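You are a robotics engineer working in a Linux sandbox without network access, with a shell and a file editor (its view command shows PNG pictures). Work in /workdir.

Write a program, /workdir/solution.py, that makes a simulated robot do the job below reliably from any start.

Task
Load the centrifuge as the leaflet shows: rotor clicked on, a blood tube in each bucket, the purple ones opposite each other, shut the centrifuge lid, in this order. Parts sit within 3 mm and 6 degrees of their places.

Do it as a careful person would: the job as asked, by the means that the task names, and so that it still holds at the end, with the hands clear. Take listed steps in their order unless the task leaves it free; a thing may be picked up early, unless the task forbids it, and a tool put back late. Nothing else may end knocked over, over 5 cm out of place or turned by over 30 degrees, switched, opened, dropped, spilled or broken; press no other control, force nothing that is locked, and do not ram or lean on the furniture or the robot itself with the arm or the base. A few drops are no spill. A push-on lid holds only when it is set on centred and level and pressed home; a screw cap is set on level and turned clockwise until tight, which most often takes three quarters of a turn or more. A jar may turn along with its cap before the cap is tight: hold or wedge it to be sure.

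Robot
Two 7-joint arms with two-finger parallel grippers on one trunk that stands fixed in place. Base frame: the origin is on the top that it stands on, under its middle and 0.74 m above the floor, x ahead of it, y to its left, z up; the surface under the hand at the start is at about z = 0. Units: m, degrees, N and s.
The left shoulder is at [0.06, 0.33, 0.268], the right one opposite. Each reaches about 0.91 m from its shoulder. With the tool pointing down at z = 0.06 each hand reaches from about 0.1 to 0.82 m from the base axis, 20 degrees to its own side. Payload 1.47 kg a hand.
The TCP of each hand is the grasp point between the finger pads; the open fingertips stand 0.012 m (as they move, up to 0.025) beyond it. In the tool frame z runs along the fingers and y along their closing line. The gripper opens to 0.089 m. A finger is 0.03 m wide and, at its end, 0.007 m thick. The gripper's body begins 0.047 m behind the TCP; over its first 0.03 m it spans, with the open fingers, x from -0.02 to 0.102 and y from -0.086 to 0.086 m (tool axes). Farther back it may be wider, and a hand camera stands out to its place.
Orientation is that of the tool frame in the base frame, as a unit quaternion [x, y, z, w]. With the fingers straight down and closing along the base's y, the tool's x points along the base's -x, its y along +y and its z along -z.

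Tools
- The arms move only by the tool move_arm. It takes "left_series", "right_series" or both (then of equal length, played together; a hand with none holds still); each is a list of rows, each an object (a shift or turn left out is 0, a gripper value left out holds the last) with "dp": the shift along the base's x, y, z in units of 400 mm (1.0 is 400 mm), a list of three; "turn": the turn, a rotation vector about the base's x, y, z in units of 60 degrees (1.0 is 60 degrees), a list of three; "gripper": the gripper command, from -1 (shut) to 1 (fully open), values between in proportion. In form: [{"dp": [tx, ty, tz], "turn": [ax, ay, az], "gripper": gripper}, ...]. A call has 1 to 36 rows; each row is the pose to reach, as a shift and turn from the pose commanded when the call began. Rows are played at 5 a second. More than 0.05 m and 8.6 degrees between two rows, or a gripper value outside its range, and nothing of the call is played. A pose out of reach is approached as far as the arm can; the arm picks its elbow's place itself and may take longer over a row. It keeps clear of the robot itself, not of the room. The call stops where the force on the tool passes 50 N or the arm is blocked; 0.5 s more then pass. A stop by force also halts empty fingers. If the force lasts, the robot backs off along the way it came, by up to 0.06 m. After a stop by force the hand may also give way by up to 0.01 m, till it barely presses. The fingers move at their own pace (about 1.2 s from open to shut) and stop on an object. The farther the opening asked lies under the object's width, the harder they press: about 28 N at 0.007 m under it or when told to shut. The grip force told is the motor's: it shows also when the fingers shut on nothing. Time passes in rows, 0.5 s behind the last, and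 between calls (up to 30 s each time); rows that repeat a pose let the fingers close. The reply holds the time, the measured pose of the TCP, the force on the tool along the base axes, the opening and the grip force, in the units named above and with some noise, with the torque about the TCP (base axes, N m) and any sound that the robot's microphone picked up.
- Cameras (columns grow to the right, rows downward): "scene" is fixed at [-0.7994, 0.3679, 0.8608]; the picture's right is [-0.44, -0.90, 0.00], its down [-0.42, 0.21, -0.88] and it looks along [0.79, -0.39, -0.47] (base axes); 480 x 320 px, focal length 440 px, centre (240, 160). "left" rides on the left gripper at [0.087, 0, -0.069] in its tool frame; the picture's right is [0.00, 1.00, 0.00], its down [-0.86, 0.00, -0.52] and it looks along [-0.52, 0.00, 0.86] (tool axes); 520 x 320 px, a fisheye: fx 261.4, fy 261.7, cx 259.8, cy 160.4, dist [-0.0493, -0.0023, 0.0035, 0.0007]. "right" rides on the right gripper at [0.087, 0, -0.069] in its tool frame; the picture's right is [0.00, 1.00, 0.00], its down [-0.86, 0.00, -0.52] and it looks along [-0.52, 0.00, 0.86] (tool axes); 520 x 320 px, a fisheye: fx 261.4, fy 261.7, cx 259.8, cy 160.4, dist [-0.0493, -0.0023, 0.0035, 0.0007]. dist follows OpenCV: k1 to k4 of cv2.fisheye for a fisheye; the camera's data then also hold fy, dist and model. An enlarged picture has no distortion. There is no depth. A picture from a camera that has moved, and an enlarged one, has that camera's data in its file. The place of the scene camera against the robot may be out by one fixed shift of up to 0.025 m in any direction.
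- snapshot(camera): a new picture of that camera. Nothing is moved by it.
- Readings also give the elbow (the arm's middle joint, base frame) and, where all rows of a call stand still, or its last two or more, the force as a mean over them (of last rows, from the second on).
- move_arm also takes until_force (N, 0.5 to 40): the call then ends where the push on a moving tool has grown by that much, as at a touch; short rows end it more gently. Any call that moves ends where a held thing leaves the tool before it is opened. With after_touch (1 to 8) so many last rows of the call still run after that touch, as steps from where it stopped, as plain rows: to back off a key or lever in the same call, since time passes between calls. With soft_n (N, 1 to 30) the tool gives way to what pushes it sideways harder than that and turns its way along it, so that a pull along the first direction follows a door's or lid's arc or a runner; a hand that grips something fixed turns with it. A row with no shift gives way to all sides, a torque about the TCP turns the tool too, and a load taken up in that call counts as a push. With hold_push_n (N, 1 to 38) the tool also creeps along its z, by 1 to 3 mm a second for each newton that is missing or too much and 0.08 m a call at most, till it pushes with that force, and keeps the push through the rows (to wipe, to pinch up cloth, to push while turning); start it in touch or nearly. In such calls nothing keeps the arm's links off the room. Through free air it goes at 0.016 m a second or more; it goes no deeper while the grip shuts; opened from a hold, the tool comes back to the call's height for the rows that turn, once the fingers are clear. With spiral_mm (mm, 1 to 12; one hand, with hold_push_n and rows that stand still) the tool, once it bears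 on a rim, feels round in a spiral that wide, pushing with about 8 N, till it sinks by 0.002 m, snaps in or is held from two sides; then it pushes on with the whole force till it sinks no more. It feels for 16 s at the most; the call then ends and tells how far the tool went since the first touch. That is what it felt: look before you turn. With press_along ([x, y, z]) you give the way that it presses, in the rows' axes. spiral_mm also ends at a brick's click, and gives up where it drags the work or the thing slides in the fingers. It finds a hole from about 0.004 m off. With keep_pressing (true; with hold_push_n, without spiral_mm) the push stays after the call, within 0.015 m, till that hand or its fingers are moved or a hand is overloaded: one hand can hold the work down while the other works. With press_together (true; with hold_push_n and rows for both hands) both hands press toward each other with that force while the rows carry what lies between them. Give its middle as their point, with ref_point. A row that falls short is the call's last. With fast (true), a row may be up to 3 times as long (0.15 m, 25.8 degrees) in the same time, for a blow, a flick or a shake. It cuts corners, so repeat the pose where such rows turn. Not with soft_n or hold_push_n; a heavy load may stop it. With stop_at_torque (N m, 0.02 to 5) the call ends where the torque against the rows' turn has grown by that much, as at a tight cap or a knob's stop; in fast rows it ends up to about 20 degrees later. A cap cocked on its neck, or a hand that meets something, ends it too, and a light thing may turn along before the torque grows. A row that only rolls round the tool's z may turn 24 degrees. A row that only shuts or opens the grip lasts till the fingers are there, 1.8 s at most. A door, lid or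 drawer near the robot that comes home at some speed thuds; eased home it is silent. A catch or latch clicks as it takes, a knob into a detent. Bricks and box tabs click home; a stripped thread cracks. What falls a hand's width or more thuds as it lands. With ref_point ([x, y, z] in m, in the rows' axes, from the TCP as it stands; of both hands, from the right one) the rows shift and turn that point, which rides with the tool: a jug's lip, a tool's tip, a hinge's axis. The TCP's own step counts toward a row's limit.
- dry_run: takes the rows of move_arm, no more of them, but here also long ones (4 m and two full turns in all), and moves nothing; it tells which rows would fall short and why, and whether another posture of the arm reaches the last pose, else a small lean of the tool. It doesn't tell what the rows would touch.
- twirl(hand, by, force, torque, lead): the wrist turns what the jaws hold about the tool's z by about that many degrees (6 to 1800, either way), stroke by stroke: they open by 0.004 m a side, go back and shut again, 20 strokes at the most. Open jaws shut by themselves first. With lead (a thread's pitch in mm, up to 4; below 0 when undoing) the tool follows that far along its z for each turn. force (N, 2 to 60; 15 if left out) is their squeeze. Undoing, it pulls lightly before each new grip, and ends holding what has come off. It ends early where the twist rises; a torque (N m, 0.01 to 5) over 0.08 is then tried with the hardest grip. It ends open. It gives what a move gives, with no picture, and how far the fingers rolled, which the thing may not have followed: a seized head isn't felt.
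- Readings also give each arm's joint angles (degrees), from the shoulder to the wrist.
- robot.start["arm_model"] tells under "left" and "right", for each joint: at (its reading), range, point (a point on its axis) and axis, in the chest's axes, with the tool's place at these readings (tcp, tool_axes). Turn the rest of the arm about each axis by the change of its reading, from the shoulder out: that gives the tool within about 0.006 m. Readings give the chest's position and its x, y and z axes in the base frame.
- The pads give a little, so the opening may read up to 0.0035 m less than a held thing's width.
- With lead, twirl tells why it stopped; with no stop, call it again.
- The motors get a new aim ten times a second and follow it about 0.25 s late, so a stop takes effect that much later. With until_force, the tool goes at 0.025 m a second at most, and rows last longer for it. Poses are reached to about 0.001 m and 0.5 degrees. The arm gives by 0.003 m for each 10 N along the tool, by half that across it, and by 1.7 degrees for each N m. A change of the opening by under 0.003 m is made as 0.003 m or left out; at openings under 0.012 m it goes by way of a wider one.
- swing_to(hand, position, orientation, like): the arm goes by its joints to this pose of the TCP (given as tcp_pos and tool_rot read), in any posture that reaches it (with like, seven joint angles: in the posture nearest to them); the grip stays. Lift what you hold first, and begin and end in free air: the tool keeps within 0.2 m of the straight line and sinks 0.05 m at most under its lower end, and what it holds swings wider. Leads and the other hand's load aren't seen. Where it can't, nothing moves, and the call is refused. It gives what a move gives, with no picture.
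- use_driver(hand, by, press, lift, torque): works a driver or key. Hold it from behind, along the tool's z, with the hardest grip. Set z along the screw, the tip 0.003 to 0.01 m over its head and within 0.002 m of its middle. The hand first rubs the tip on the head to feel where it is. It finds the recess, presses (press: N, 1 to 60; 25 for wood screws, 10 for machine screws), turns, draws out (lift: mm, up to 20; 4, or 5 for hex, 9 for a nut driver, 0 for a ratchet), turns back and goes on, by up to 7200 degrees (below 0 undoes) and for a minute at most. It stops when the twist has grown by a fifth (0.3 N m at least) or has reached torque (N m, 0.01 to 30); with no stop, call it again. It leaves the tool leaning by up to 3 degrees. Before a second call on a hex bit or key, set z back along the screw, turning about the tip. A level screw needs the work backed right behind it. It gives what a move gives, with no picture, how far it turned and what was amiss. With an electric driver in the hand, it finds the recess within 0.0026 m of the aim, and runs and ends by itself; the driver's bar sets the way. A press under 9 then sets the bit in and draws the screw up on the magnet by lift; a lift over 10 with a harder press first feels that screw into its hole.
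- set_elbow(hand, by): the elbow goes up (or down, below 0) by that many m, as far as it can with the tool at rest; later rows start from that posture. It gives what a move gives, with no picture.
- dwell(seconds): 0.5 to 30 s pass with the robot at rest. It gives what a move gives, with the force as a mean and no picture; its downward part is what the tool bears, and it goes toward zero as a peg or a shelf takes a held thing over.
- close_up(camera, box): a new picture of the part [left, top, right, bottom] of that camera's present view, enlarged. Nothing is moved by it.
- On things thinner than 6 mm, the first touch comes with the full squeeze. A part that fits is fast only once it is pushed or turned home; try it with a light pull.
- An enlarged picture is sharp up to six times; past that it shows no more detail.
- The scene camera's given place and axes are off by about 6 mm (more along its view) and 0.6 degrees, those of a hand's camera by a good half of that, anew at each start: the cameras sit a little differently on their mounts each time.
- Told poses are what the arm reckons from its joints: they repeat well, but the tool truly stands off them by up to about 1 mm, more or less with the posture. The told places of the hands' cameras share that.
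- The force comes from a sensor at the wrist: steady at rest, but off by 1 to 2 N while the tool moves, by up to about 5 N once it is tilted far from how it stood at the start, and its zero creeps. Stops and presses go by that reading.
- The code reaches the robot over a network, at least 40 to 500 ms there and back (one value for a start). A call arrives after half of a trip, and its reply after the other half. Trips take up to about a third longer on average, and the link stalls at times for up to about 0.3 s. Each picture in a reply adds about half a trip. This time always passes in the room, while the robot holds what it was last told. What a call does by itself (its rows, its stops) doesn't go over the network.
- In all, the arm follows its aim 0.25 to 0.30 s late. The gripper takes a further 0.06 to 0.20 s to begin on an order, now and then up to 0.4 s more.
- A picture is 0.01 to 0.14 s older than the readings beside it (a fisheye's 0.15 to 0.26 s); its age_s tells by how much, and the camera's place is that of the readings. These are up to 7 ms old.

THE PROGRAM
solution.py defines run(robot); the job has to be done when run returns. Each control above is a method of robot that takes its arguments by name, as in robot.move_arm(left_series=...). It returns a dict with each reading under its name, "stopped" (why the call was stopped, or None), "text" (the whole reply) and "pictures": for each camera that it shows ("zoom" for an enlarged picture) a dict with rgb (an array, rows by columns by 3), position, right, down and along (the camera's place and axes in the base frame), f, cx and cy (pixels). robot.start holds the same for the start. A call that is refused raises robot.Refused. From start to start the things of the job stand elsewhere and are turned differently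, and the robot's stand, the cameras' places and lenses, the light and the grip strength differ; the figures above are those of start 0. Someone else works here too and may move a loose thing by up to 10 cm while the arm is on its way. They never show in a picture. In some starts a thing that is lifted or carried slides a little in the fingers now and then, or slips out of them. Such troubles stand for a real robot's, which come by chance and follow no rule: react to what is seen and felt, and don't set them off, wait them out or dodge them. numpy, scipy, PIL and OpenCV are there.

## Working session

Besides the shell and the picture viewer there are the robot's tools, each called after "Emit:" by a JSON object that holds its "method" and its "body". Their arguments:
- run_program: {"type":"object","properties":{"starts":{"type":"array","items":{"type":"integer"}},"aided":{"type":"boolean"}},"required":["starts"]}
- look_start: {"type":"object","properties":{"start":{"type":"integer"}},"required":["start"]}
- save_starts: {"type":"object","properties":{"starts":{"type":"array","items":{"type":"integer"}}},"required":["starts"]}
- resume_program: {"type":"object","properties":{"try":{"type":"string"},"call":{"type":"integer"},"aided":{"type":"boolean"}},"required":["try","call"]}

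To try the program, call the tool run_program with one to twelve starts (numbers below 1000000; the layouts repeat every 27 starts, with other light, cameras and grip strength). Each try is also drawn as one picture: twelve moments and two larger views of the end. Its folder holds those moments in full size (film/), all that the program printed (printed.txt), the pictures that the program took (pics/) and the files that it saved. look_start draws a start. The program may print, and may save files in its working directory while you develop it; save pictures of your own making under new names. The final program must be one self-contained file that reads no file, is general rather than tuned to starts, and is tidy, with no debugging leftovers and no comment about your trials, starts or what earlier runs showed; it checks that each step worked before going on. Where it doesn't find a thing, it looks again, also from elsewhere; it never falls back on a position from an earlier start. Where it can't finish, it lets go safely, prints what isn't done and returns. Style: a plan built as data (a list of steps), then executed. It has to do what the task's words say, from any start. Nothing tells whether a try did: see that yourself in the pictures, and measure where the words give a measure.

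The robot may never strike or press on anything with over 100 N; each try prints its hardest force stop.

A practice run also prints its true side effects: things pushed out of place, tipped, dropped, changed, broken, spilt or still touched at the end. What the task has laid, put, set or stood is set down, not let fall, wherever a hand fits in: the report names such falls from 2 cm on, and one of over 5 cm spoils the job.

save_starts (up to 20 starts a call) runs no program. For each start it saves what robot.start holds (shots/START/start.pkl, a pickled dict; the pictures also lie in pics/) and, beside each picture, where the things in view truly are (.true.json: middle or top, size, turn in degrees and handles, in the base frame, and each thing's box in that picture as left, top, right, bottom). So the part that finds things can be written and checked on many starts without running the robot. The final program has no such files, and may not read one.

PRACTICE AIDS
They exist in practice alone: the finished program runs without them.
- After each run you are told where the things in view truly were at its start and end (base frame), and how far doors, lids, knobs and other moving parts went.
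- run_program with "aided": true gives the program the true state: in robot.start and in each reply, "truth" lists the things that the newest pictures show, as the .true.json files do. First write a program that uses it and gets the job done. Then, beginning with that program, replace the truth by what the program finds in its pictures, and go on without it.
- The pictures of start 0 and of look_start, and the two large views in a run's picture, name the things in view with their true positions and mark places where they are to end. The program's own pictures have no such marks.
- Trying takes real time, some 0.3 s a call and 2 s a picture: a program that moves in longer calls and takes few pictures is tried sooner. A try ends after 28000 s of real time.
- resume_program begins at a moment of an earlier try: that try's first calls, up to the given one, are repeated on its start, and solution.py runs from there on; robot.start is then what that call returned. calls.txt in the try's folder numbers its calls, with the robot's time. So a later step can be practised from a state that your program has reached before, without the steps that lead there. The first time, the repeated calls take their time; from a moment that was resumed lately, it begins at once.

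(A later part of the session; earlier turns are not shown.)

```bash
cd /workdir/dev; cat src/3_see.py
```

```text
# ---------------------------------------------------------------- pictures
STILL = np.zeros(3)
ON_THE_LEVEL = ((X, STILL, 0.01), (Y, STILL, 0.01))
PITCHES = (0, -5, 5, -10, 10, -16, 16, -24, 24, -34, 34, -45, 45)


class View:
    """A picture of a hand's camera, with that camera's corrections for mount and colour."""

    def __init__(self, picture, fix=np.zeros(6), white=np.ones(3)):
        self.picture, self.white, self.channels = picture, white, {}
        told_axes = np.column_stack([picture[k] for k in ("right", "down", "along")])
        self.place = picture["position"] + told_axes @ fix[:3]
        self.axes = told_axes @ Rotation.from_rotvec(fix[3:]).as_matrix()
        self.tool_turn = Rotation.from_matrix(told_axes @ CAMERA_AXES.T).as_matrix()
        self.tool_place = picture["position"] - self.tool_turn @ CAMERA_PLACE
        self.focal = np.array([picture["f"], picture.get("fy", picture["f"])])
        self.centre = np.array([picture["cx"], picture["cy"]])
        self.bend = picture["dist"] if picture.get("model") == "fisheye" else None
        self.size = np.array(picture["rgb"].shape[1::-1])

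    def stretch(self, angle):
        return 1 + sum(k * angle ** (2 * i + 2) for i, k in enumerate(self.bend))

    def project(self, points):
        local = (points - self.place) @ self.axes
        if self.bend is None:
            return self.centre + self.focal * local[..., :2] / np.maximum(local[..., 2:], 1e-4)
        off = np.linalg.norm(local[..., :2], axis=-1, keepdims=True) + 1e-12
        angle = np.minimum(np.arctan2(off, local[..., 2:]), 1.6)
        return self.centre + self.focal * local[..., :2] / off * angle * self.stretch(angle)

    def on_level(self, pixels, z):
        """Where the pixels' rays meet the height z; far away for rays that do not sink."""
        flat = (pixels - self.centre) / self.focal
        if self.bend is not None:
            angle = bent = np.linalg.norm(flat, axis=-1, keepdims=True) + 1e-12
            for _ in range(6):
                angle = bent / self.stretch(angle)
            flat = flat / bent * np.tan(np.minimum(angle, 1.5))
        rays = np.concatenate([flat, np.ones_like(flat[..., :1])], -1) @ self.axes.T
        return self.place + rays * (z - self.place[2]) / np.minimum(rays[..., 2:], -1e-3)

    def shows(self, pixels):
        inside = ((pixels > 2) & (pixels < self.size - 2)).all(-1)
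        if self.bend is not None:
            inside &= np.linalg.norm((pixels - self.centre) / self.focal, axis=-1) < 0.95
        return inside

    def pixel_size(self, point):
        """The length that one pixel covers at this point."""
        local = (point - self.place) @ self.axes
        return (local[2] if self.bend is None else np.linalg.norm(local)) / self.focal[0]

    @cached_property
    def colours(self):
        return cv2.GaussianBlur(self.picture["rgb"].astype(np.float32), (0, 0), 0.7) / self.white

    def channel(self, tint):
        """An image that is high where the picture has this tint."""
        if tint not in self.channels:
            r, g, b = np.moveaxis(self.colours, -1, 0)
            make = {"light": lambda: np.log(r + g + b + 30), "dark": lambda: -np.log(r + g + b + 30),
                    "red": lambda: np.clip((r - g - np.maximum(0.6 * (g - b), b - g)) / (0.4 * r + 8), 0, 1),
                    "purple": lambda: np.clip((np.minimum(r, b) - g) / (0.2 * np.minimum(r, b) + 5), 0, 1),
                    "blue": lambda: np.clip((b - np.maximum(1.25 * r, g)) / (0.35 * b + 8), 0, 1)}
            self.channels[tint] = make[tint]().astype(np.float32)
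        return self.channels[tint]

    def sample(self, tint, pixels):
        where = [pixels[..., 1] - 0.5, pixels[..., 0] - 0.5]
        return ndimage.map_coordinates(self.channel(tint), where, order=1, mode="nearest")

    def value(self, tint, points):
        return self.sample(tint, self.project(points))

    def find_edges(self, tint, points, normals, reach, either_way=False):
        """Where the tint falls off most along each normal: pixels, and which ones are real edges."""
        pixels = self.project(points)
        steps = np.arange(-reach - 1, reach + 1.01, 0.5)
        values = self.sample(tint, pixels[:, None] + steps[:, None] * normals[:, None])
        if tint in ("dark", "light"):
            sign = 1 if tint == "light" else -1
            linear = np.exp(sign * values)
            values = sign * linear / linear.mean(1, keepdims=True)
        fall = values[:, :-4] - values[:, 4:]
        fall = np.abs(fall) if either_way else fall
        best, rows = fall.argmax(1), np.arange(len(pixels))
        inner = np.clip(best, 1, fall.shape[1] - 2)
        before, peak, after = (fall[rows, inner + k] for k in (-1, 0, 1))
        between = np.clip(0.5 * (before - after) / np.minimum(before - 2 * peak + after, -1e-6), -1, 1)
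        found = pixels + (steps[inner + 2] + 0.5 * between)[:, None] * normals
        return found, (best == inner) & (peak > 0.05) & self.shows(pixels)


def circle_marks(view, centre, radius, axes=np.eye(3), count=48):
    """Points on a circle, and its outward normals in the picture."""
    out = compass(np.arange(count) * 360.0 / count) @ axes.T
    points = centre + radius * out
    pixels = view.project(points)
    along = np.roll(pixels, -1, 0) - np.roll(pixels, 1, 0)
    normals = unit(along[:, ::-1] * [1, -1])
    outward = ((view.project(points + 1e-4 * out) - pixels) * normals).sum(1)
    return points, normals * np.sign(outward)[:, None]


def outline_marks(view, part):
    """Points on the outline of a part as this view sees it, and the outward normals there."""
    ring = compass(np.arange(0, 360, 7.5)) @ part.axes.T
    pieces = []
    for piece in part.kind.outline:
        points = np.vstack([part.at(depth) + radius * ring for depth, radius in piece])
        pixels = view.project(points)
        order = cv2.convexHull(pixels.astype(np.float32), returnPoints=False)[:, 0]
        points, pixels = points[order], pixels[order]
        sides = np.roll(pixels, -1, 0) - pixels
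        normals = unit(sides[:, ::-1] * [1, -1])
        normals *= np.sign(((pixels - pixels.mean(0)) * normals).sum(1))[:, None]
        pieces.append((points, pixels, normals, np.linalg.norm(sides, axis=1)))
    spacing = max(1.5, 0.001 / view.pixel_size(part.top))
    marks, outward = [], []
    for piece in pieces:
        points, _, normals, lengths = piece
        ends = np.cumsum(lengths)
        run = np.arange(0, ends[-1], spacing)
        side = np.searchsorted(ends, run, "right")
        share = ((ends[side] - run) / lengths[side])[:, None]
        spots = share * points[side] + (1 - share) * np.roll(points, -1, 0)[side]
        free = np.ones(len(spots), bool)
        for _, corners, walls, _ in (other for other in pieces if other is not piece):
            beyond = view.project(spots) @ walls.T - (corners * walls).sum(1)
            free &= beyond.max(1) > spacing
        marks.append(spots[free])
        outward.append(normals[side][free])
    return np.vstack(marks), np.vstack(outward)


def ring_marks(view, rotor):
    """The far half of each ring's outer edge, and the near half of the edge of its hole."""
    marks, outward = [], []
    for centre in ring_centres(rotor):
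        for radius, sink, far in ((RING_OUTER, 0.0, True), (RING_INNER, 0.002, False)):
            middle = centre - sink * rotor.axes[:, 2]
            points, normals = circle_marks(view, middle, radius, rotor.axes, 24)
            facing = unit(points - middle) @ unit(middle - view.place)
            keep = facing > -0.08 if far else facing < 0.08
            marks.append(points[keep])
            outward.append(normals[keep])
    return np.vstack(marks), np.vstack(outward)


def mouth_marks(view, bucket):
    return circle_marks(view, bucket.top, MOUTH_RADIUS, bucket.axes)


def collar_marks(view, bucket):
    """The far half of the edge of a bucket's top."""
    points, normals = circle_marks(view, bucket.top, BUCKET.width / 2, bucket.axes)
    keep = unit(points - bucket.top) @ unit(bucket.top - view.place) > -0.05
    return points[keep], normals[keep]


def edges_of(kind):
    """What marks the edges of a part, each with the tint that falls off there."""
    more = {ROTOR: [(ring_marks, "light")], BUCKET: [(mouth_marks, "dark")]}
    return [(outline_marks, kind.tint)] + more.get(kind, [])


def behind_fingers(view, gap, points):
    """Which points the fingers hide or border on in this view."""
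    hidden = np.zeros(len(points), bool)
    for side in (-1, 1):
        corners = np.array([(x, side * (gap / 2 + y), z) for x in (-0.016, 0.016)
                            for y in (-0.0012, 0.012) for z in (-0.035, fingertip(gap) + 0.001)])
        hull = cv2.convexHull(view.project(view.tool_place + corners @ view.tool_turn.T).astype(np.float32))
        hidden |= [cv2.pointPolygonTest(hull, tuple(map(float, p)), False) > 0 for p in view.project(points)]
    return hidden


def fit_part(view, part, freedoms, gap, edges, reaches=(0.004, 0.002, 0.0012, 0.0008)):
    """Move a part until its edges lie on the picture's. Gives the part and the share that fits.

    Each freedom is (shift, turn, spread): a way the part may move, about its top, and how far.
    """
    shifts = np.array([f[0] * f[2] for f in freedoms])
    turns = np.array([f[1] * f[2] for f in freedoms])
    scale = view.pixel_size(part.top)

    def moved(amounts):
        turn = Rotation.from_rotvec(np.radians(amounts @ turns)).as_matrix()
        return replace(part, top=part.top + amounts @ shifts, axes=turn @ part.axes)

    amounts, share = np.zeros(len(freedoms)), 0.0
    for reach in reaches:
        now, batches, wanted = moved(amounts), [], 0
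        for marks, tint in edges:
            points, normals = marks(view, now)
            pixels, real = view.find_edges(tint, points, normals, max(2.0, reach / scale), tint == "light")
            seen = ~behind_fingers(view, gap, points)
            wanted += seen.sum()
            batches.append([a[real & seen] for a in ((points - now.top) @ now.axes, normals, pixels)])
        local, normals, pixels = (np.vstack(b) for b in zip(*batches))
        if len(local) < 12:
            return part, 0.0
        noise = max(0.0002, 0.3 * scale, reach / 6)

        def misses(trial):
            there = moved(trial)
            off = ((view.project(there.top + local @ there.axes.T) - pixels) * normals).sum(1)
            return np.r_[off * scale / noise, 2 * trial]

        result = least_squares(misses, amounts, loss="cauchy", max_nfev=15)
        amounts = result.x
        share = (np.abs(result.fun[:len(local)]) * noise < max(0.0005, scale)).sum() / wanted
    return moved(amounts), float(share)


def best_fit(fits):
    return max(fits, key=lambda fit: fit[1], default=(None, 0.0))


def fit_bucket(view, bucket, reach, gap):
    """The fit of an upright bucket within reach of this one, found by its black mouth."""
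    steps = np.arange(-reach, reach + 1e-6, 0.0015)
    tops, ring = bucket.top + np.array(list(product(steps, steps, [0.0]))), compass(np.arange(0, 360, 20.0))
    core, funnel, face, beyond = (view.value("light", tops[:, None] + r * ring) for r in (0.003, 0.007, 0.0113, 0.016))
    contrast = np.minimum(face - core, 0.6) + np.minimum(face - funnel, 0.4) + np.clip(beyond - face, -0.2, 0.2)
    scores = contrast.mean(1) - 2 * face.std(1)
    if scores.max() < 0.4:
        return bucket, 0.0
    darkest = np.where(scores >= 0.4, scores - 0.6 * face.mean(1), -np.inf).argmax()
    edges = [(collar_marks, "dark"), (mouth_marks, "dark")]
    return fit_part(view, replace(bucket, top=tops[darkest]), ON_THE_LEVEL, gap, edges, (0.002, 0.0012, 0.0008))


def fit_upright(view, part, reach, gap):
    """The fit of an upright part of this kind and height within reach of this one."""
    kind = part.kind
    if kind is BUCKET:
        return fit_bucket(view, part, reach, gap)
    guesses = [p.top for p in spot_standing(view, kind, part.top[2]) if apart(p.top, part.top) < reach]
    away = unit(level(part.top - view.place, 0.0))
    starts = [part.top] + [top + back * away for top in guesses[:2] for back in (0, -0.005, -0.01, 0.005)]
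    seen, share = best_fit(fit_part(view, replace(part, top=top), ON_THE_LEVEL, gap, edges_of(kind)[:1]) for top in starts)
    if kind is ROTOR and share > 0.3:
        seen, share = fit_part(view, turn_rotor(view, seen), [*ON_THE_LEVEL, (STILL, UP, 10)], gap, edges_of(kind))
    return seen, share * (apart(seen.top, part.top) < reach)


def fit_held(view, held, gap, wary):
    """The fit of a part in the fingers. It may have slid; that it has tipped takes more proof unless wary."""
    kind, across = held.kind, view.tool_turn[:, 1]
    pads = held.at(kind.grip_depth - PAD_BACK)

    def fit(slide, pitch=None):
        turn = about(across, pitch or 0.0)
        start = held.carried(pads - turn @ (pads + slide * held.axes[:, 2]), turn)
        freedoms = [(across, STILL, 0.0004), (start.axes[:, 2], STILL, 0.005)]
        if pitch is not None:
            freedoms += [(STILL, across, 4), (STILL, np.cross(across, start.axes[:, 2]), 3)]
        return fit_part(view, start, freedoms, gap, edges_of(kind))

    straight = best_fit(fit(slide) for slide in (0.0, 0.005, -0.005, 0.01))
    if kind in TUBES or (straight[1] > 0.75 and not wary):
        return straight
    tipped = best_fit(fit(slide, pitch) for slide in (0.0, 0.006) for pitch in PITCHES)
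    return tipped if tipped[1] > straight[1] + (0.0 if wary else 0.14) else straight


def turn_rotor(view, rotor):
    """The rotor turned about its axis to where its rings show best."""
    def sharpness(trial):
        points, normals = ring_marks(view, trial)
        pixels, step = view.project(points), normals * max(1.5, 0.001 / view.pixel_size(rotor.top))
        jump = np.abs(view.sample("light", pixels + step) - view.sample("light", pixels - step))
        return np.minimum(jump, 0.3)[view.shows(pixels)].sum()

    return max((replace(rotor, axes=rotor.axes @ about(UP, a)) for a in np.arange(-30, 30, 1.5)),
               key=sharpness)


def standing_scores(view, kind, tops):
    """How much a part of this kind standing with its top at each place stands out."""
    radius, depth = kind.width / 2, kind.outline[-1][-1][0]
    away = unit((tops - view.place) * [1, 1, 0])
    across = np.cross(UP, away)
    inner = [tops - share * depth * UP for share in (0.0, 0.25, 0.5, 0.8)]
    inner += [tops + 0.6 * radius * d for d in (away, across, -across)]
    clear = radius + np.maximum(0.004, 2.5 * np.linalg.norm(tops - view.place, axis=1) / view.focal[0])[:, None]
    outer = [tops + clear * (np.cos(a) * away + np.sin(a) * across) for a in np.radians([-90, -45, 0, 45, 90])]
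    low = tops - 0.7 * depth * UP
    outer += [low + (clear + 0.002) * across, low - (clear + 0.002) * across]
    if kind in (BUCKET, ROTOR):
        outer.append(tops - depth * UP - (clear + 0.004) * away)
    pixels = view.project(np.stack(inner + outer, 1))
    values = view.sample(kind.tint, pixels)
    inside, outside = np.sort(values[:, :len(inner)], 1), np.sort(values[:, len(inner):], 1)
    contrast = 0.5 * (inside[:, 0] + inside.mean(1) - outside[:, -2] - outside.mean(1))
    contrast = np.where(inside[:, 1] - outside[:, -2] > 0.4 * contrast, contrast, 0)
    return np.where(view.shows(pixels).all(1), contrast, 0)


def spot_standing(view, kind, top_z):
    """The parts of this kind that seem to stand with their tops at this height, best first."""
    image = view.channel(kind.tint)
    floor = np.median(image) + 0.25 if kind is BUCKET else 0.2
    pixels = np.argwhere(image > floor)[:, ::-1] + 0.5
    tops = view.on_level(pixels[view.shows(pixels)], top_z)
    tops = tops[np.linalg.norm(tops - view.place, axis=1) < 0.8]
    tops = tops[np.unique(np.round(tops[:, :2] / 0.0015), axis=0, return_index=True)[1]]
    scores = standing_scores(view, kind, tops)
    found = []
    while len(found) < 20 and len(scores) and scores.max() > 0.3:
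        best = scores.argmax()
        doubt = 0.006 + 0.02 * float(np.linalg.norm(tops[best] - view.place))
        found.append(Part(kind, tops[best], np.eye(3), float(scores[best]), doubt))
        scores[np.linalg.norm(tops - tops[best], axis=1) < 1.1 * kind.width] = 0
    return found


def like_a_hole(view, bucket, bench_light):
    """From 0 to 1: how much a seeming bucket is ringed by white, as a hole in a rack is."""
    middle = view.on_level(view.project(bucket.at(0.02)), 0.04)
    ring = view.value("light", middle + 0.021 * compass(np.arange(0, 360, 30.0)))
    return float(np.clip((np.percentile(ring, 25) - bench_light) / 0.25, 0, 1))


def is_dark(view, bucket):
    """Whether the top of a seeming bucket is darker than most of the picture."""
    face = view.value("light", bucket.top + 0.0113 * compass(np.arange(0, 360, 20.0)))
    return np.median(face) < np.median(view.channel("light")) - 0.15


def spot_bowl(view):
    """The likeliest place of the bowl in a picture (white around a dark hollow), and its score."""
    cell, pad = 0.004, 32
    xs, ys = (view.place[i] + np.arange(-0.8, 0.8, cell) for i in (0, 1))
    grid = np.stack([*np.meshgrid(xs, ys, indexing="ij"), np.full((len(xs), len(ys)), RIM_Z)], -1)
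    pixels = view.project(grid)
    light = np.where(view.shows(pixels), view.sample("light", pixels), np.nan)

    def shifted(offset):
        i, j = np.round(offset[:2] / cell).astype(int) + pad
        return light[i:i + len(xs) - 2 * pad, j:j + len(ys) - 2 * pad]

    rim = np.mean([np.nan_to_num(np.clip(shifted(0.114 * d) - shifted(0.097 * d), -0.4, 0.4))
                   for d in compass(np.arange(0, 360, 10.0))], 0)
    middles = grid[pad:-pad, pad:-pad]
    white = np.mean([np.nan_to_num(shifted(0.115 * d)) for d in compass(np.arange(0, 360, 45.0))], 0)
    cone = np.clip(white - view.value("light", middles - 0.055 * UP), 0, 1)
    scores = rim / 0.4 * (0.5 + 0.5 * cone)
    best = np.unravel_index(scores.argmax(), scores.shape)
    return level(middles[best], 0.0), float(scores[best])


def housing_marks():
    """Points on the straight edges of the housing's top and their outward directions."""
    run = np.linspace(-0.08, 0.08, 17)
    marks = [((s * HOUSING_SIDE, t - 0.01, RIM_Z), (s, 0, 0)) for s in (-1, 1) for t in run]
    marks += [((t, HOUSING_FRONT, RIM_Z), (0, -1, 0)) for t in run]
    return np.array([m[0] for m in marks]), np.array([m[1] for m in marks], float)


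def spot_heading(views, spindle):
    """The turn of the centrifuge: white at its front and corners, dark at the hinge, a blue tab."""
    points, outward = housing_marks()
    hinge = np.array([(x, HINGE[1], HINGE[2]) for x in (-0.03, 0, 0.03)])
    tab = HINGE + about(X, -LID_OPEN) @ [0, -TAB_REACH, 0]

    def score(degrees):
        turn, total = about(UP, degrees), 0.0
        for view in views:
            inside, outside = (spindle + (points + d * outward) @ turn.T for d in (-0.007, 0.007))
            drop = np.clip(view.value("light", inside) - view.value("light", outside), -0.3, 0.3)
            total += (drop * view.shows(view.project(inside))).mean()
            at_hinge, at_front = (view.value("light", spindle + (hinge * [1, s, 1]) @ turn.T) for s in (1, -1))
            total += 0.3 * np.clip(at_front - at_hinge, -0.6, 0.6).mean()
            total += 0.2 * min(0.5, view.value("blue", (spindle + turn @ tab)[None])[0])
        return total

    return max(np.arange(-180.0, 180.0, 2.0), key=score)


def housing_white(views, spindle):
    """The colour that a camera gives the white top of the housing, at unit brightness."""
    rim = spindle + RIM_Z * UP + 0.113 * compass(np.arange(0, 360, 5.0))
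    colours = []
    for view in views:
        pixels = view.project(rim)
        u, v = pixels[view.shows(pixels)].astype(int).T
        colours.append(view.colours[v, u])
    colours = np.vstack(colours)
    white = np.median(colours[colours.sum(1) >= np.median(colours.sum(1))], 0)
    return white / white.mean()


def spot_lid(view, bench):
    """The lid's angle by where its blue tab shows, or None."""
    side = bench.turn[:, 0]

    def score(angle):
        def blue(reaches, asides):
            points = np.array([bench.tab(angle, r) + a * side for r in reaches for a in asides])
            return (view.value("blue", points) * view.shows(view.project(points))).mean()
        return blue((0.234, 0.243, 0.252), (-0.02, 0, 0.02)) - 0.5 * blue((0.22, 0.266), (-0.015, 0.015))

    best = max(np.arange(-3.0, LID_OPEN + 5, 0.5), key=score)
    return float(best) if score(best) > 0.15 else None


def fit_centrifuge(pictures, spindle, degrees):
    """Fit a camera's mount and the centrifuge's place to pictures of the empty bowl.

    Gives the mount's correction, the spindle, the centrifuge's turn and the share that fits.
    """
    sides, outward = housing_marks()
    spreads = np.r_[np.full(3, 0.004), np.full(3, np.radians(0.5)), 0.05, 0.05, 20.0]
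    origin = np.r_[np.zeros(6), spindle[:2], degrees]
    painted = [View(p) for p in pictures]
    amounts, share = np.zeros(9), 0.0

    def state(trial):
        values = origin + trial * spreads
        return [View(p, values[:6]) for p in pictures], np.r_[values[6:8], 0.0], about(UP, values[8])

    for reach in (0.014, 0.008, 0.004, 0.002, 0.0012, 0.0012):
        views, centre, turn = state(amounts)
        batches, wanted = [], 0
        for view, source in zip(views, painted):
            view.channels = source.channels
            groups = [circle_marks(view, centre + RIM_Z * UP, RIM_RADIUS, count=96)]
            for (z, radius), sign in zip(CONE, (1, -1)):
                points, normals = circle_marks(view, centre + z * UP, radius, count=64)
                keep = sign * unit((points - centre) * [1, 1, 0]) @ unit((centre - view.place) * [1, 1, 0]) > 0.45
                groups.append((points[keep], normals[keep]))
            points = centre + sides @ turn.T
            normals = unit(view.project(points + 1e-3 * outward @ turn.T) - view.project(points))
            keep = ((points - view.place) * (outward @ turn.T)).sum(1) > 0.01
            groups.append((points[keep], -normals[keep]))
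            points, normals = (np.vstack(g) for g in zip(*groups))
            scale = view.pixel_size(centre + RIM_Z * UP)
            pixels, real = view.find_edges("dark", points, normals, max(2.0, reach / scale))
            wanted += view.shows(view.project(points)).sum()
            batches.append((((points - centre) @ turn)[real], normals[real], pixels[real], scale))
        noise = max(0.00025, reach / 6)

        def misses(trial):
            views, centre, turn = state(trial)
            offs = [((view.project(centre + local @ turn.T) - pixels) * normals).sum(1) * scale / noise
                    for view, (local, normals, pixels, scale) in zip(views, batches)]
            return np.concatenate(offs + [2 * trial])

        result = least_squares(misses, amounts, loss="cauchy", max_nfev=15)
        amounts = result.x
        share = (np.abs(result.fun[:-9]) * noise < 0.0007).sum() / max(wanted, 1)
    values = origin + amounts * spreads
    return values[:6], np.r_[values[6:8], 0.0], float(values[8]), float(share)
```

```bash
cd /workdir/dev; cat src/4_hand.py src/5_bench.py src/6_ways.py
```

```text
# ---------------------------------------------------------------- one hand
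class Hand:
    """One arm with its gripper and camera: what it was last told, and what it last read."""

    def __init__(self, robot, side):
        self.robot, self.side = robot, side
        self.linkage = Linkage(robot.start, side)
        self.lens = robot.start["pictures"][side]
        self.fix, self.white = np.zeros(6), np.ones(3)
        self.spindle = None      # where this hand's own camera finds the spindle
        self.load = None         # the part that it holds, in the tool's frame
        self.barred = np.zeros((0, 7))       # postures that the robot has refused
        self.read(robot.start)
        self.aim = self.place, self.turn

    def read(self, reply):
        self.place = np.array(reply[f"{self.side}_tcp_pos"])
        self.turn = Rotation.from_quat(reply[f"{self.side}_tool_rot"]).as_matrix()
        self.posture = np.radians(reply[f"{self.side}_joint angles"])
        self.force = np.array(reply[f"{self.side}_ft_force"])
        self.gap = reply[f"{self.side}_finger_gap"]
        self.stopped = reply.get("stopped")
        self.clicked = any(f"heard: {sound}" in reply.get("text", "") for sound in ("snap", "click"))

    @property
    def held(self):
        return self.load.carried(self.place, self.turn)

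    def balls(self, postures=None, first_link=0):
        """Balls (x, y, z, radius) that cover this arm, as it stands or in each of the postures."""
        q = np.atleast_2d(self.posture if postures is None else postures)
        centres, radii, _, links = self.linkage.body(q, self.gap, self.load)
        keep = links >= first_link
        return np.c_[centres[:, keep].reshape(-1, 3), np.tile(radii[keep], len(q))]

    def distance(self, postures, others):
        """How near this arm comes to the other balls in each of the postures."""
        balls = self.balls(postures, 2)
        gaps = (cdist(balls[:, :3], others[:, :3]) - others[:, 3]).min(1) - balls[:, 3] - 0.004
        return gaps.reshape(len(np.atleast_2d(postures)), -1).min(1)

    def bar(self, posture):
        self.barred = np.vstack([self.barred, posture])

    def swing(self, posture):
        """Go to a posture by the joints. False if the robot refuses."""
        places, turns = self.linkage.tool(posture[None])
        try:
            self.read(self.robot.swing_to(
                hand=self.side, position=places[0].tolist(), like=np.degrees(posture).tolist(),
                orientation=Rotation.from_matrix(turns[0]).as_quat().tolist()))
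        except self.robot.Refused:
            self.bar((self.posture + posture) / 2)
            return False
        self.aim = (self.place, self.turn) if self.stopped else (places[0], turns[0])
        return True

    def series(self, poses):
        place, turn = self.aim
        rows = [{"dp": ((p - place) / 0.4).tolist(),
                 "turn": (Rotation.from_matrix(r @ turn.T).as_rotvec(degrees=True) / 60).tolist()}
                for p, r in poses]
        return {f"{self.side}_series": rows}

    def reaches(self, places):
        """Whether the robot would take the tool through these places."""
        return "fall short" not in self.robot.dry_run(**self.series((p, self.aim[1]) for p in places))["text"]

    def follow(self, poses, **options):
        """Take the tool through these poses, a row each."""
        self.read(self.robot.move_arm(**self.series(poses), **options))
        self.aim = (self.place, self.turn) if self.stopped or "soft_n" in options else poses[-1]

    def slide(self, *corners, turn=None, step=0.025, **options):
        """Take the tool straight from corner to corner, turning it on the first leg. False if stopped."""
        place, start = self.aim
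        turn = start if turn is None else turn
        total = np.linalg.norm(np.diff([place, *corners], axis=0), axis=1).sum()
        poses, step = [], max(step, total / 30)
        for corner in corners:
            twist = Rotation.from_matrix(turn @ start.T).as_rotvec()
            count = int(max(np.linalg.norm(corner - place) / step, np.linalg.norm(twist) / 0.1)) + 1
            poses += [(place + s * (corner - place), Rotation.from_rotvec(s * twist).as_matrix() @ start)
                      for s in np.arange(1, count + 1) / count]
            place, start = corner, turn
        self.follow(poses, **options)
        return not self.stopped

    def open(self, gap):
        command = float(np.clip(2 * gap / 0.089 - 1, -1, 1))
        self.read(self.robot.move_arm(**{f"{self.side}_series": [{"gripper": command}]}))

    def view_from(self, place, turn):
        """The geometry of a wide picture taken with the tool at this pose."""
        right, down, along = (turn @ CAMERA_AXES).T
        picture = dict(self.lens, position=place + turn @ CAMERA_PLACE, right=right, down=down, along=along)
        return View(picture, self.fix)

    def look(self):
        return View(self.robot.snapshot(camera=self.side)["pictures"][self.side], self.fix, self.white)

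    def zoom(self, point, half):
        """An enlarged picture of all that lies within half of the point."""
        wide = self.view_from(self.place, self.turn)
        reach = min(half / wide.pixel_size(point), wide.size[1] / 2)
        middle = np.clip(wide.project(point), reach, wide.size - reach)
        box = np.round(np.r_[middle - reach, middle + reach]).astype(int).tolist()
        return View(self.robot.close_up(camera=self.side, box=box)["pictures"]["zoom"], self.fix, self.white)


# ---------------------------------------------------------------- model of the bench
def slab(z):
    return prism((0, 0, z - 0.5), (3, 3, 0.5))


class Bench:
    """The centrifuge with what stands around it, the parts that wait and those that are in."""

    def __init__(self, spindle, degrees):
        self.spindle, self.degrees = spindle, degrees
        self.lid_angle = LID_OPEN
        self.rotor_degrees = None
        self.waiting, self.seated, self.vacated = [], [], []

    @property
    def turn(self):
        return about(UP, self.degrees)

    def box(self, origin, centre, half, corner=0.0, tilt=0.0, hole=-1.0):
        """An obstacle in the centrifuge's frame, tilted backward about a line through origin."""
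        axes = self.turn @ about(X, -tilt)
        return prism(self.spindle + self.turn @ origin + axes @ centre, half, corner, axes, hole)

    def housing(self, hole=-1.0):
        middle, half = (HOUSING_BACK + HOUSING_FRONT) / 2, (HOUSING_BACK - HOUSING_FRONT) / 2
        return [self.box(0 * UP, (0, 0, RIM_Z / 2), (HOUSING_SIDE, HOUSING_BACK, RIM_Z / 2), 0.035, hole=hole),
                self.box(0 * UP, (0, middle - half + 0.017, RIM_Z / 2), (0.1, 0.02, RIM_Z / 2), 0.02)]

    def lid(self, degrees, spare=0.0):
        """The lid at this angle; with some edge to spare, without its tab."""
        discs = [self.box(HINGE, (0, -HINGE[1], z), (r - spare, r - spare, h), r - spare, degrees)
                 for z, r, h in ((0.003, LID_RADIUS, 0.011), (0.022, 0.095, 0.014))]
        tab = self.box(HINGE, (0, -TAB_REACH, 0.002), (TAB_WIDTH / 2, 0.013, 0.007), tilt=degrees)
        return discs if spare else discs + [tab]

    def leaflet(self, behind=0.0):
        """The room beside the centrifuge in which the leaflet leans."""
        return self.box(np.array([0.375, 0.02 + behind, 0.0]), (0, 0.1, 0.165), (0.245, 0.1, 0.165), tilt=24)

    def fixtures(self):
        walls = [self.box(0 * UP, (0, WALL_BEHIND + 0.5, 0), (3, 0.5, 3)),
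                 self.box(0 * UP, (WALL_BESIDE + 0.5, 0, 0), (0.5, 3, 3))]
        return MAST + walls + [self.leaflet()]

    def from_afar(self):
        """Obstacles for long moves, which pass over all small things."""
        full_bowl = rod(self.spindle, self.spindle + 0.15 * UP, 0.06)
        return self.fixtures() + self.housing() + self.lid(self.lid_angle) + [slab(0.09), full_bowl]

    def close_by(self, without=None, floor=0.0):
        """Obstacles for short moves between the small things."""
        parts = [p for p in self.waiting if p.score > 0.45 and not (without and p.same_as(without))] + self.seated
        rods = [rod(p.at(p.kind.length), p.top, p.kind.width / 2) for p in parts]
        rods += [rod(level(p.top, 0.0), level(p.top, 0.046), 0.034) for p in self.vacated if p.kind in TUBES]
        return self.fixtures() + self.housing(RIM_RADIUS) + self.lid(self.lid_angle) + [slab(floor)] + rods

    def forget(self, part):
        self.waiting = [p for p in self.waiting if not p.same_as(part)]

    def free_spots(self, kind):
        """Places that parts were taken from and where one of this kind can stand."""
        former = {ROTOR: (ROTOR,), BUCKET: (ROTOR, BUCKET)}.get(kind, TUBES)
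        return [Part(kind, level(spot.top, kind.rest_z), np.eye(3), 1.0, 0.003) for spot in self.vacated
                if spot.kind in former and all(apart(p.top, spot.top) > 2 * kind.width for p in self.waiting)]

    def screens(self):
        """What hides the bench from a camera."""
        return MAST + self.housing() + self.lid(self.lid_angle) + [self.leaflet(0.09)]

    def covers(self, points, edge=0.0):
        local = (points - self.spindle) @ self.turn
        return (np.abs(local[..., 0]) < 0.7 - edge) & (np.abs(local[..., 1] - 0.025) < 0.41 - edge)

    def cells(self):
        """Spots that cover the bench."""
        grid = np.array([(x, y, 0.05) for x in np.arange(-0.65, 0.66, 0.05) for y in np.arange(-0.35, 0.41, 0.05)])
        spots = self.spindle + grid @ self.turn.T
        return spots[distance_to(self.screens(), spots) > 0.01]

    def seat(self, kind, number, spindle):
        """The part as it sits in the end. The seats count from the one along the hinge."""
        if kind is ROTOR:
            return Part(kind, level(spindle, kind.seat_z), self.turn)
        ring = spindle + RING_PITCH * compass(np.float64(self.rotor_degrees + 60 * number))
        return Part(kind, level(ring, kind.seat_z), np.eye(3))

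    def tab(self, degrees, reach=TAB_REACH):
        return self.spindle + self.turn @ (HINGE + about(X, -degrees) @ [0, -reach, 0.002])


def in_sight(eye, points, prisms, samples):
    """Which points can be seen from the eye past the prisms."""
    rays = points[:, None] + np.linspace(0, 0.9, samples)[:, None] * (eye - points)[:, None]
    return distance_to(prisms, rays).min(1) > 0.004


def past_balls(eye, points, balls):
    """Which points can be seen from the eye past the balls."""
    balls = balls[np.linalg.norm(balls[:, :3] - eye, axis=1) > 0.05]
    lengths, rays = np.linalg.norm(points - eye, axis=1), unit(points - eye)
    along = np.clip(rays @ (balls[:, :3] - eye).T, 0, lengths[:, None])
    misses = np.linalg.norm(eye + along[..., None] * rays[:, None] - balls[:, :3], axis=2)
    return (misses > balls[:, 3] + 0.003).all(1)


def coverage(view, cells, screens):
    """How well a wide picture shows each of the cells, from 0 to 1."""
    pixels = view.project(cells)
    worth = np.clip((0.75 - np.linalg.norm(cells - view.place, axis=1)) / 0.35, 0, 1) * view.shows(pixels)
    worth[(pixels[:, 1] > 0.62 * view.size[1]) & (np.abs(pixels[:, 0] - view.centre[0]) > 40)] = 0
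    if worth.any():
        worth[worth > 0] *= in_sight(view.place, cells[worth > 0], screens, 14)
    return worth


# ---------------------------------------------------------------- choosing postures
TAB_GRIP_REACH = 0.247
LID_ANGLES = np.linspace(LID_OPEN, 0.0, 6)


@dataclass(frozen=True)
class Grips:
    """The ways of holding the tool that are tried together."""
    yaw_step: float
    leans: tuple         # about the closing line
    rolls: tuple         # across it: a bucket tips along in part as the fingers shut
    offsets: tuple       # of the pads from the part, toward the camera
    rise: float          # of the pads above their usual place
    retreats: tuple      # how far the part is lifted, and then drawn back along the tool
    swivels: tuple       # of the elbow
    play: float          # of the open fingers, as a share of the usual
    least_room: float

    def gap(self, kind):
        return kind.width + self.play * (0.018 if kind in TUBES else 0.026)


USUAL = Grips(yaw_step=15.0, leans=(0, 8, -8, 18, -18, 30, -30), rolls=(0,), offsets=(0.0,), rise=0.0,
              retreats=((0.05, 0.05),), swivels=(0, -0.5, 0.5, -1, 1), play=1.0, least_room=0.012)
AWKWARD = Grips(yaw_step=7.5, leans=(0, -6, -12, 12, -20, 20, -28, 35, -36, -45, 50, 65), rolls=(0, -15, 15),
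                offsets=(0.0, -0.007, 0.007), rise=0.003, retreats=((0.05, 0.05), (0.015, 0.11)),
                swivels=(0, -0.5, 0.5, -1, 1, -2.4, 2.4, -2.9, 2.9), play=0.55, least_room=0.005)


@dataclass
class Way:
    """A short run of tool poses, the postures that reach them and what speaks against it."""
    hand: Hand = None
    cost: float = np.inf
    places: np.ndarray = None
    turns: np.ndarray = None
    postures: np.ndarray = None
    goal: Part = None        # the part that it leads to, or the place for the load
    grips: Grips = USUAL

    def __bool__(self):
        return bool(np.isfinite(self.cost))


def cheapest(ways):
    return min(ways, key=lambda way: way.cost, default=Way())


def best_way(hand, spaces, places, turns, extra=0.0, shunned=(), grips=USUAL, goal=None):
    """The best of several runs of poses (run, pose), each pose judged in its own space.

    Runs with the camera on a shunned side, or near a pose that the robot refused, count as worse.
    """
    def crowding(rooms):
        return 60 * np.maximum(0, 0.05 - rooms) + 200 * np.maximum(0, 0.014 - rooms)

    linkage = hand.linkage
    room = np.min([space.hand_room(places[:, k], turns[:, k]) for k, space in enumerate(spaces)], 0)
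    costs = extra + crowding(room) + sum(2 * np.maximum(turns[:, 0, :, 0] @ side, 0) ** 2 for side in shunned)
    for place, turn in zip(*linkage.tool(hand.barred)):
        unlike = (((places - place) / 0.012) ** 2).sum(2) + (((turns - turn) / 0.4) ** 2).sum((2, 3))
        costs += 12 * np.exp(-unlike.min(1))
    runs = [run for run in np.argsort(costs) if room[run] > grips.least_room][:120]
    runs, swivels = np.repeat(runs, len(grips.swivels)).astype(int), np.tile(grips.swivels, len(runs))
    postures, rooms = np.zeros((len(runs), len(spaces), 7)), np.ones(len(runs))
    alive = np.arange(len(runs))
    for k, space in enumerate(spaces):
        if len(alive):
            seed = postures[alive, k - 1] if k else None
            q, holds = linkage.solve(places[runs[alive], k], turns[runs[alive], k], swivels[alive], seed)
            postures[alive, k], alive = q, alive[holds]
        if len(alive):
            rooms[alive] = np.minimum(rooms[alive], space.clearances(postures[alive, k])[:, 0])
            alive = alive[rooms[alive] > grips.least_room]
    if not len(alive):
        return Way()
    q, runs = postures[alive], runs[alive]
    slack = np.minimum(q - linkage.limits[:, 0], linkage.limits[:, 1] - q).min((1, 2))
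    straight_wrist = np.maximum(0, 0.3 - np.abs(q[:, :, 5]).min(1))
    effort = np.abs(q[:, 0] - hand.posture) @ [0.1, 0.1, 0.1, 0.1, 0.2, 0.1, 0.15]
    costs = (costs[runs] + 1.2 * np.abs(swivels[alive]) + crowding(rooms[alive])
             + 3 * np.maximum(0, 0.25 - slack) + 3 * straight_wrist + effort)
    best = costs.argmin()
    return Way(hand, float(costs[best]), places[runs[best]], turns[runs[best]], q[best], goal, grips)


def grip_pose(part, turn):
    """Where the TCP is when the pads lie on the part with the tool turned like this."""
    pads = part.at(part.kind.grip_depth - PAD_BACK)
    return pads - (fingertip(part.kind.width) - PAD_BACK) * turn[..., 2]


def in_tool_frame(part, place, turn):
    return part.carried(-turn.T @ place, turn.T)


def gripped(part, place, turn):
    """The part in the tool's frame, once the pads have centred it and lined it up with them."""
    load, depth = in_tool_frame(part, place, turn), part.kind.grip_depth - PAD_BACK
    axis = unit(load.axes[:, 2] * [1, 0, 1])
    tip = Rotation.align_vectors([axis], [load.axes[:, 2]])[0].as_matrix()
    return replace(load, top=load.at(depth) * [1, 0, 1] + depth * axis, axes=tip @ load.axes)


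def narrow_gap(kind):
    return kind.width + (0.02 if kind is ROTOR else 0.011)


def way_to_take(hand, space, part, lean, grips, extra, shunned):
    """Over the part, near it, at it, and with it lifted, drawn back and clear of all small things."""
    kind = part.kind
    tries = product(np.arange(0, 360, grips.yaw_step), grips.rolls if kind is BUCKET else (0,), grips.offsets,
                    ((0.09, 0.05),) if kind in TUBES else grips.retreats)
    yaws, rolls, offsets, lifts, backs = np.array([np.hstack(row) for row in tries]).T
    turns = np.array([tool_down(yaw, lean) @ about(X, roll) for yaw, roll in zip(yaws, rolls)])
    at = grip_pose(part, turns) + offsets[:, None] * compass(yaws) + grips.rise * UP
    near, lift = at - backs[:, None] * turns[:, :, 2], np.outer(lifts, UP)
    over = level(near, np.maximum(near[:, 2], 0.135))
    clear = level(near, np.maximum(near[:, 2] + lifts, at[:, 2] + 0.11))
    places = np.stack([over, near, at, at + lift, near + lift, clear], 1)
    laden = replace(space, gap=kind.width, load=gripped(part, grip_pose(part, tool_down(0, lean)), tool_down(0, lean)))
    eyes = over + turns @ CAMERA_PLACE
    hidden = distance_to(space.prisms, np.linspace(part.top + 0.01 * UP, eyes, 25, axis=1)).min(1) < 0.008
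    extra = extra + np.abs(rolls) / 8 + 150 * np.abs(offsets) + 1.5 * (lifts < 0.05) + 5 * hidden
    return best_way(hand, [space] * 5 + [laden], places, np.repeat(turns[:, None], 6, 1), extra, shunned, grips, part)


def way_to_seat(hand, space, load, seat, clear_z, shunned):
    """With the load's foot at a clear height, half way down, and with the load in its place."""
    spins = np.arange(0, 360, 60.0 if seat.kind is ROTOR else USUAL.yaw_step)
    turns = np.array([about(UP, spin) @ seat.axes @ load.axes.T for spin in spins])
    at = seat.top - turns @ load.top
    rise = (clear_z + seat.kind.length - seat.top[2]) * UP
    places = np.stack([at + rise, at + rise / 2, at], 1)
    return best_way(hand, [space] * 3, places, np.repeat(turns[:, None], 3, 1), shunned=shunned, goal=seat)


def way_to_shut(hand, spaces, bench):
    """Over the open lid's tab, then with the tab between the pads at each of the lid's angles."""
    places, turns, extra = [], [], []
    for side in (-90, 90):
        for first in (0, 20, -20, 40, -40):
            for last in (0, 15, -15, 30, -30):
                run = [tool_down(bench.degrees + side, lean) for lean in np.linspace(first, last, len(LID_ANGLES))]
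                at = [tab_grip(bench, angle, turn) for angle, turn in zip(LID_ANGLES, run)]
                places.append([at[0] - 0.06 * run[0][:, 2], *at, at[-1] + 0.09 * UP])
                turns.append([run[0], *run, run[-1]])
                extra.append((abs(first) + 2 * abs(last)) / 40)
    return best_way(hand, [spaces[0], *spaces, spaces[-1]], np.array(places), np.array(turns), np.array(extra))


def tab_grip(bench, angle, turn):
    return bench.tab(angle, TAB_GRIP_REACH) - (fingertip(TAB_WIDTH) - 0.007) * turn[:, 2]


def rolls_over(hand, space, target):
    """Postures that differ by the last joint alone, with the fingers pointing at the target."""
    linkage = hand.linkage
    outward, rolls = heading(target - linkage.shoulder), np.radians(np.linspace(-135, 135, 13))
    tries = np.array([(lean, aside, distance, swivel) for lean in (0, 12, 25, 40, 55) for aside in (0, -40, 40)
                      for distance in (0.1, 0.14, 0.2) for swivel in USUAL.swivels if lean or not aside])
    turns = np.array([tool_down(outward + aside, lean) for lean, aside, _, _ in tries])
    q, holds = linkage.solve(target - tries[:, 2:3] * turns[:, :, 2], turns, tries[:, 3])
    sweeps = np.repeat(q[holds, None], len(rolls), 1)
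    sweeps[:, :, 6] = rolls if hand.posture[6] < 0 else -rolls
    rooms = np.array([space.clearance(sweep).min() for sweep in sweeps])
    if not (rooms > 0.02).any():
        return None
    costs = np.abs(tries[holds]) @ [0.04, 0.005, 10, 1] + 80 * np.maximum(0, 0.04 - rooms) + 100 * (rooms <= 0.02)
    return sweeps[costs.argmin(), ::4]


def raised_postures(hand, count=900):
    """A spread of postures in which the arm stands tall and takes up little room."""
    chance = np.random.default_rng(0)
    q = np.tile(np.clip(hand.posture, -2.8, 2.8), (count, 1))
    q[:, 0] += chance.normal(0, 1.1, count)
    q[:, 1:5] = chance.uniform([-0.7, -0.9, 0.7, 0.0], [0.8, 0.9, 1.6, 0.0], (count, 4))
    q[:, 5] = np.pi - q[:, 1] - q[:, 3] - chance.uniform(0, 0.7, count)
    return q[hand.linkage.within_limits(q)]


def legs(linkage, start, goal):
    """The straight way of the joints, cut into legs on which the tool keeps near the chord."""
    places = linkage.tool(np.linspace(start, goal, 9))[0]
    astray = np.linalg.norm(places - np.linspace(places[0], places[-1], 9), axis=1).max()
    dip = places[[0, -1], 2].min() - places[:, 2].min()
    if astray < 0.09 and dip < 0.025 and np.abs(goal - start).max() < 3.3:
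        return [goal]
    return legs(linkage, start, (start + goal) / 2) + legs(linkage, (start + goal) / 2, goal)
```

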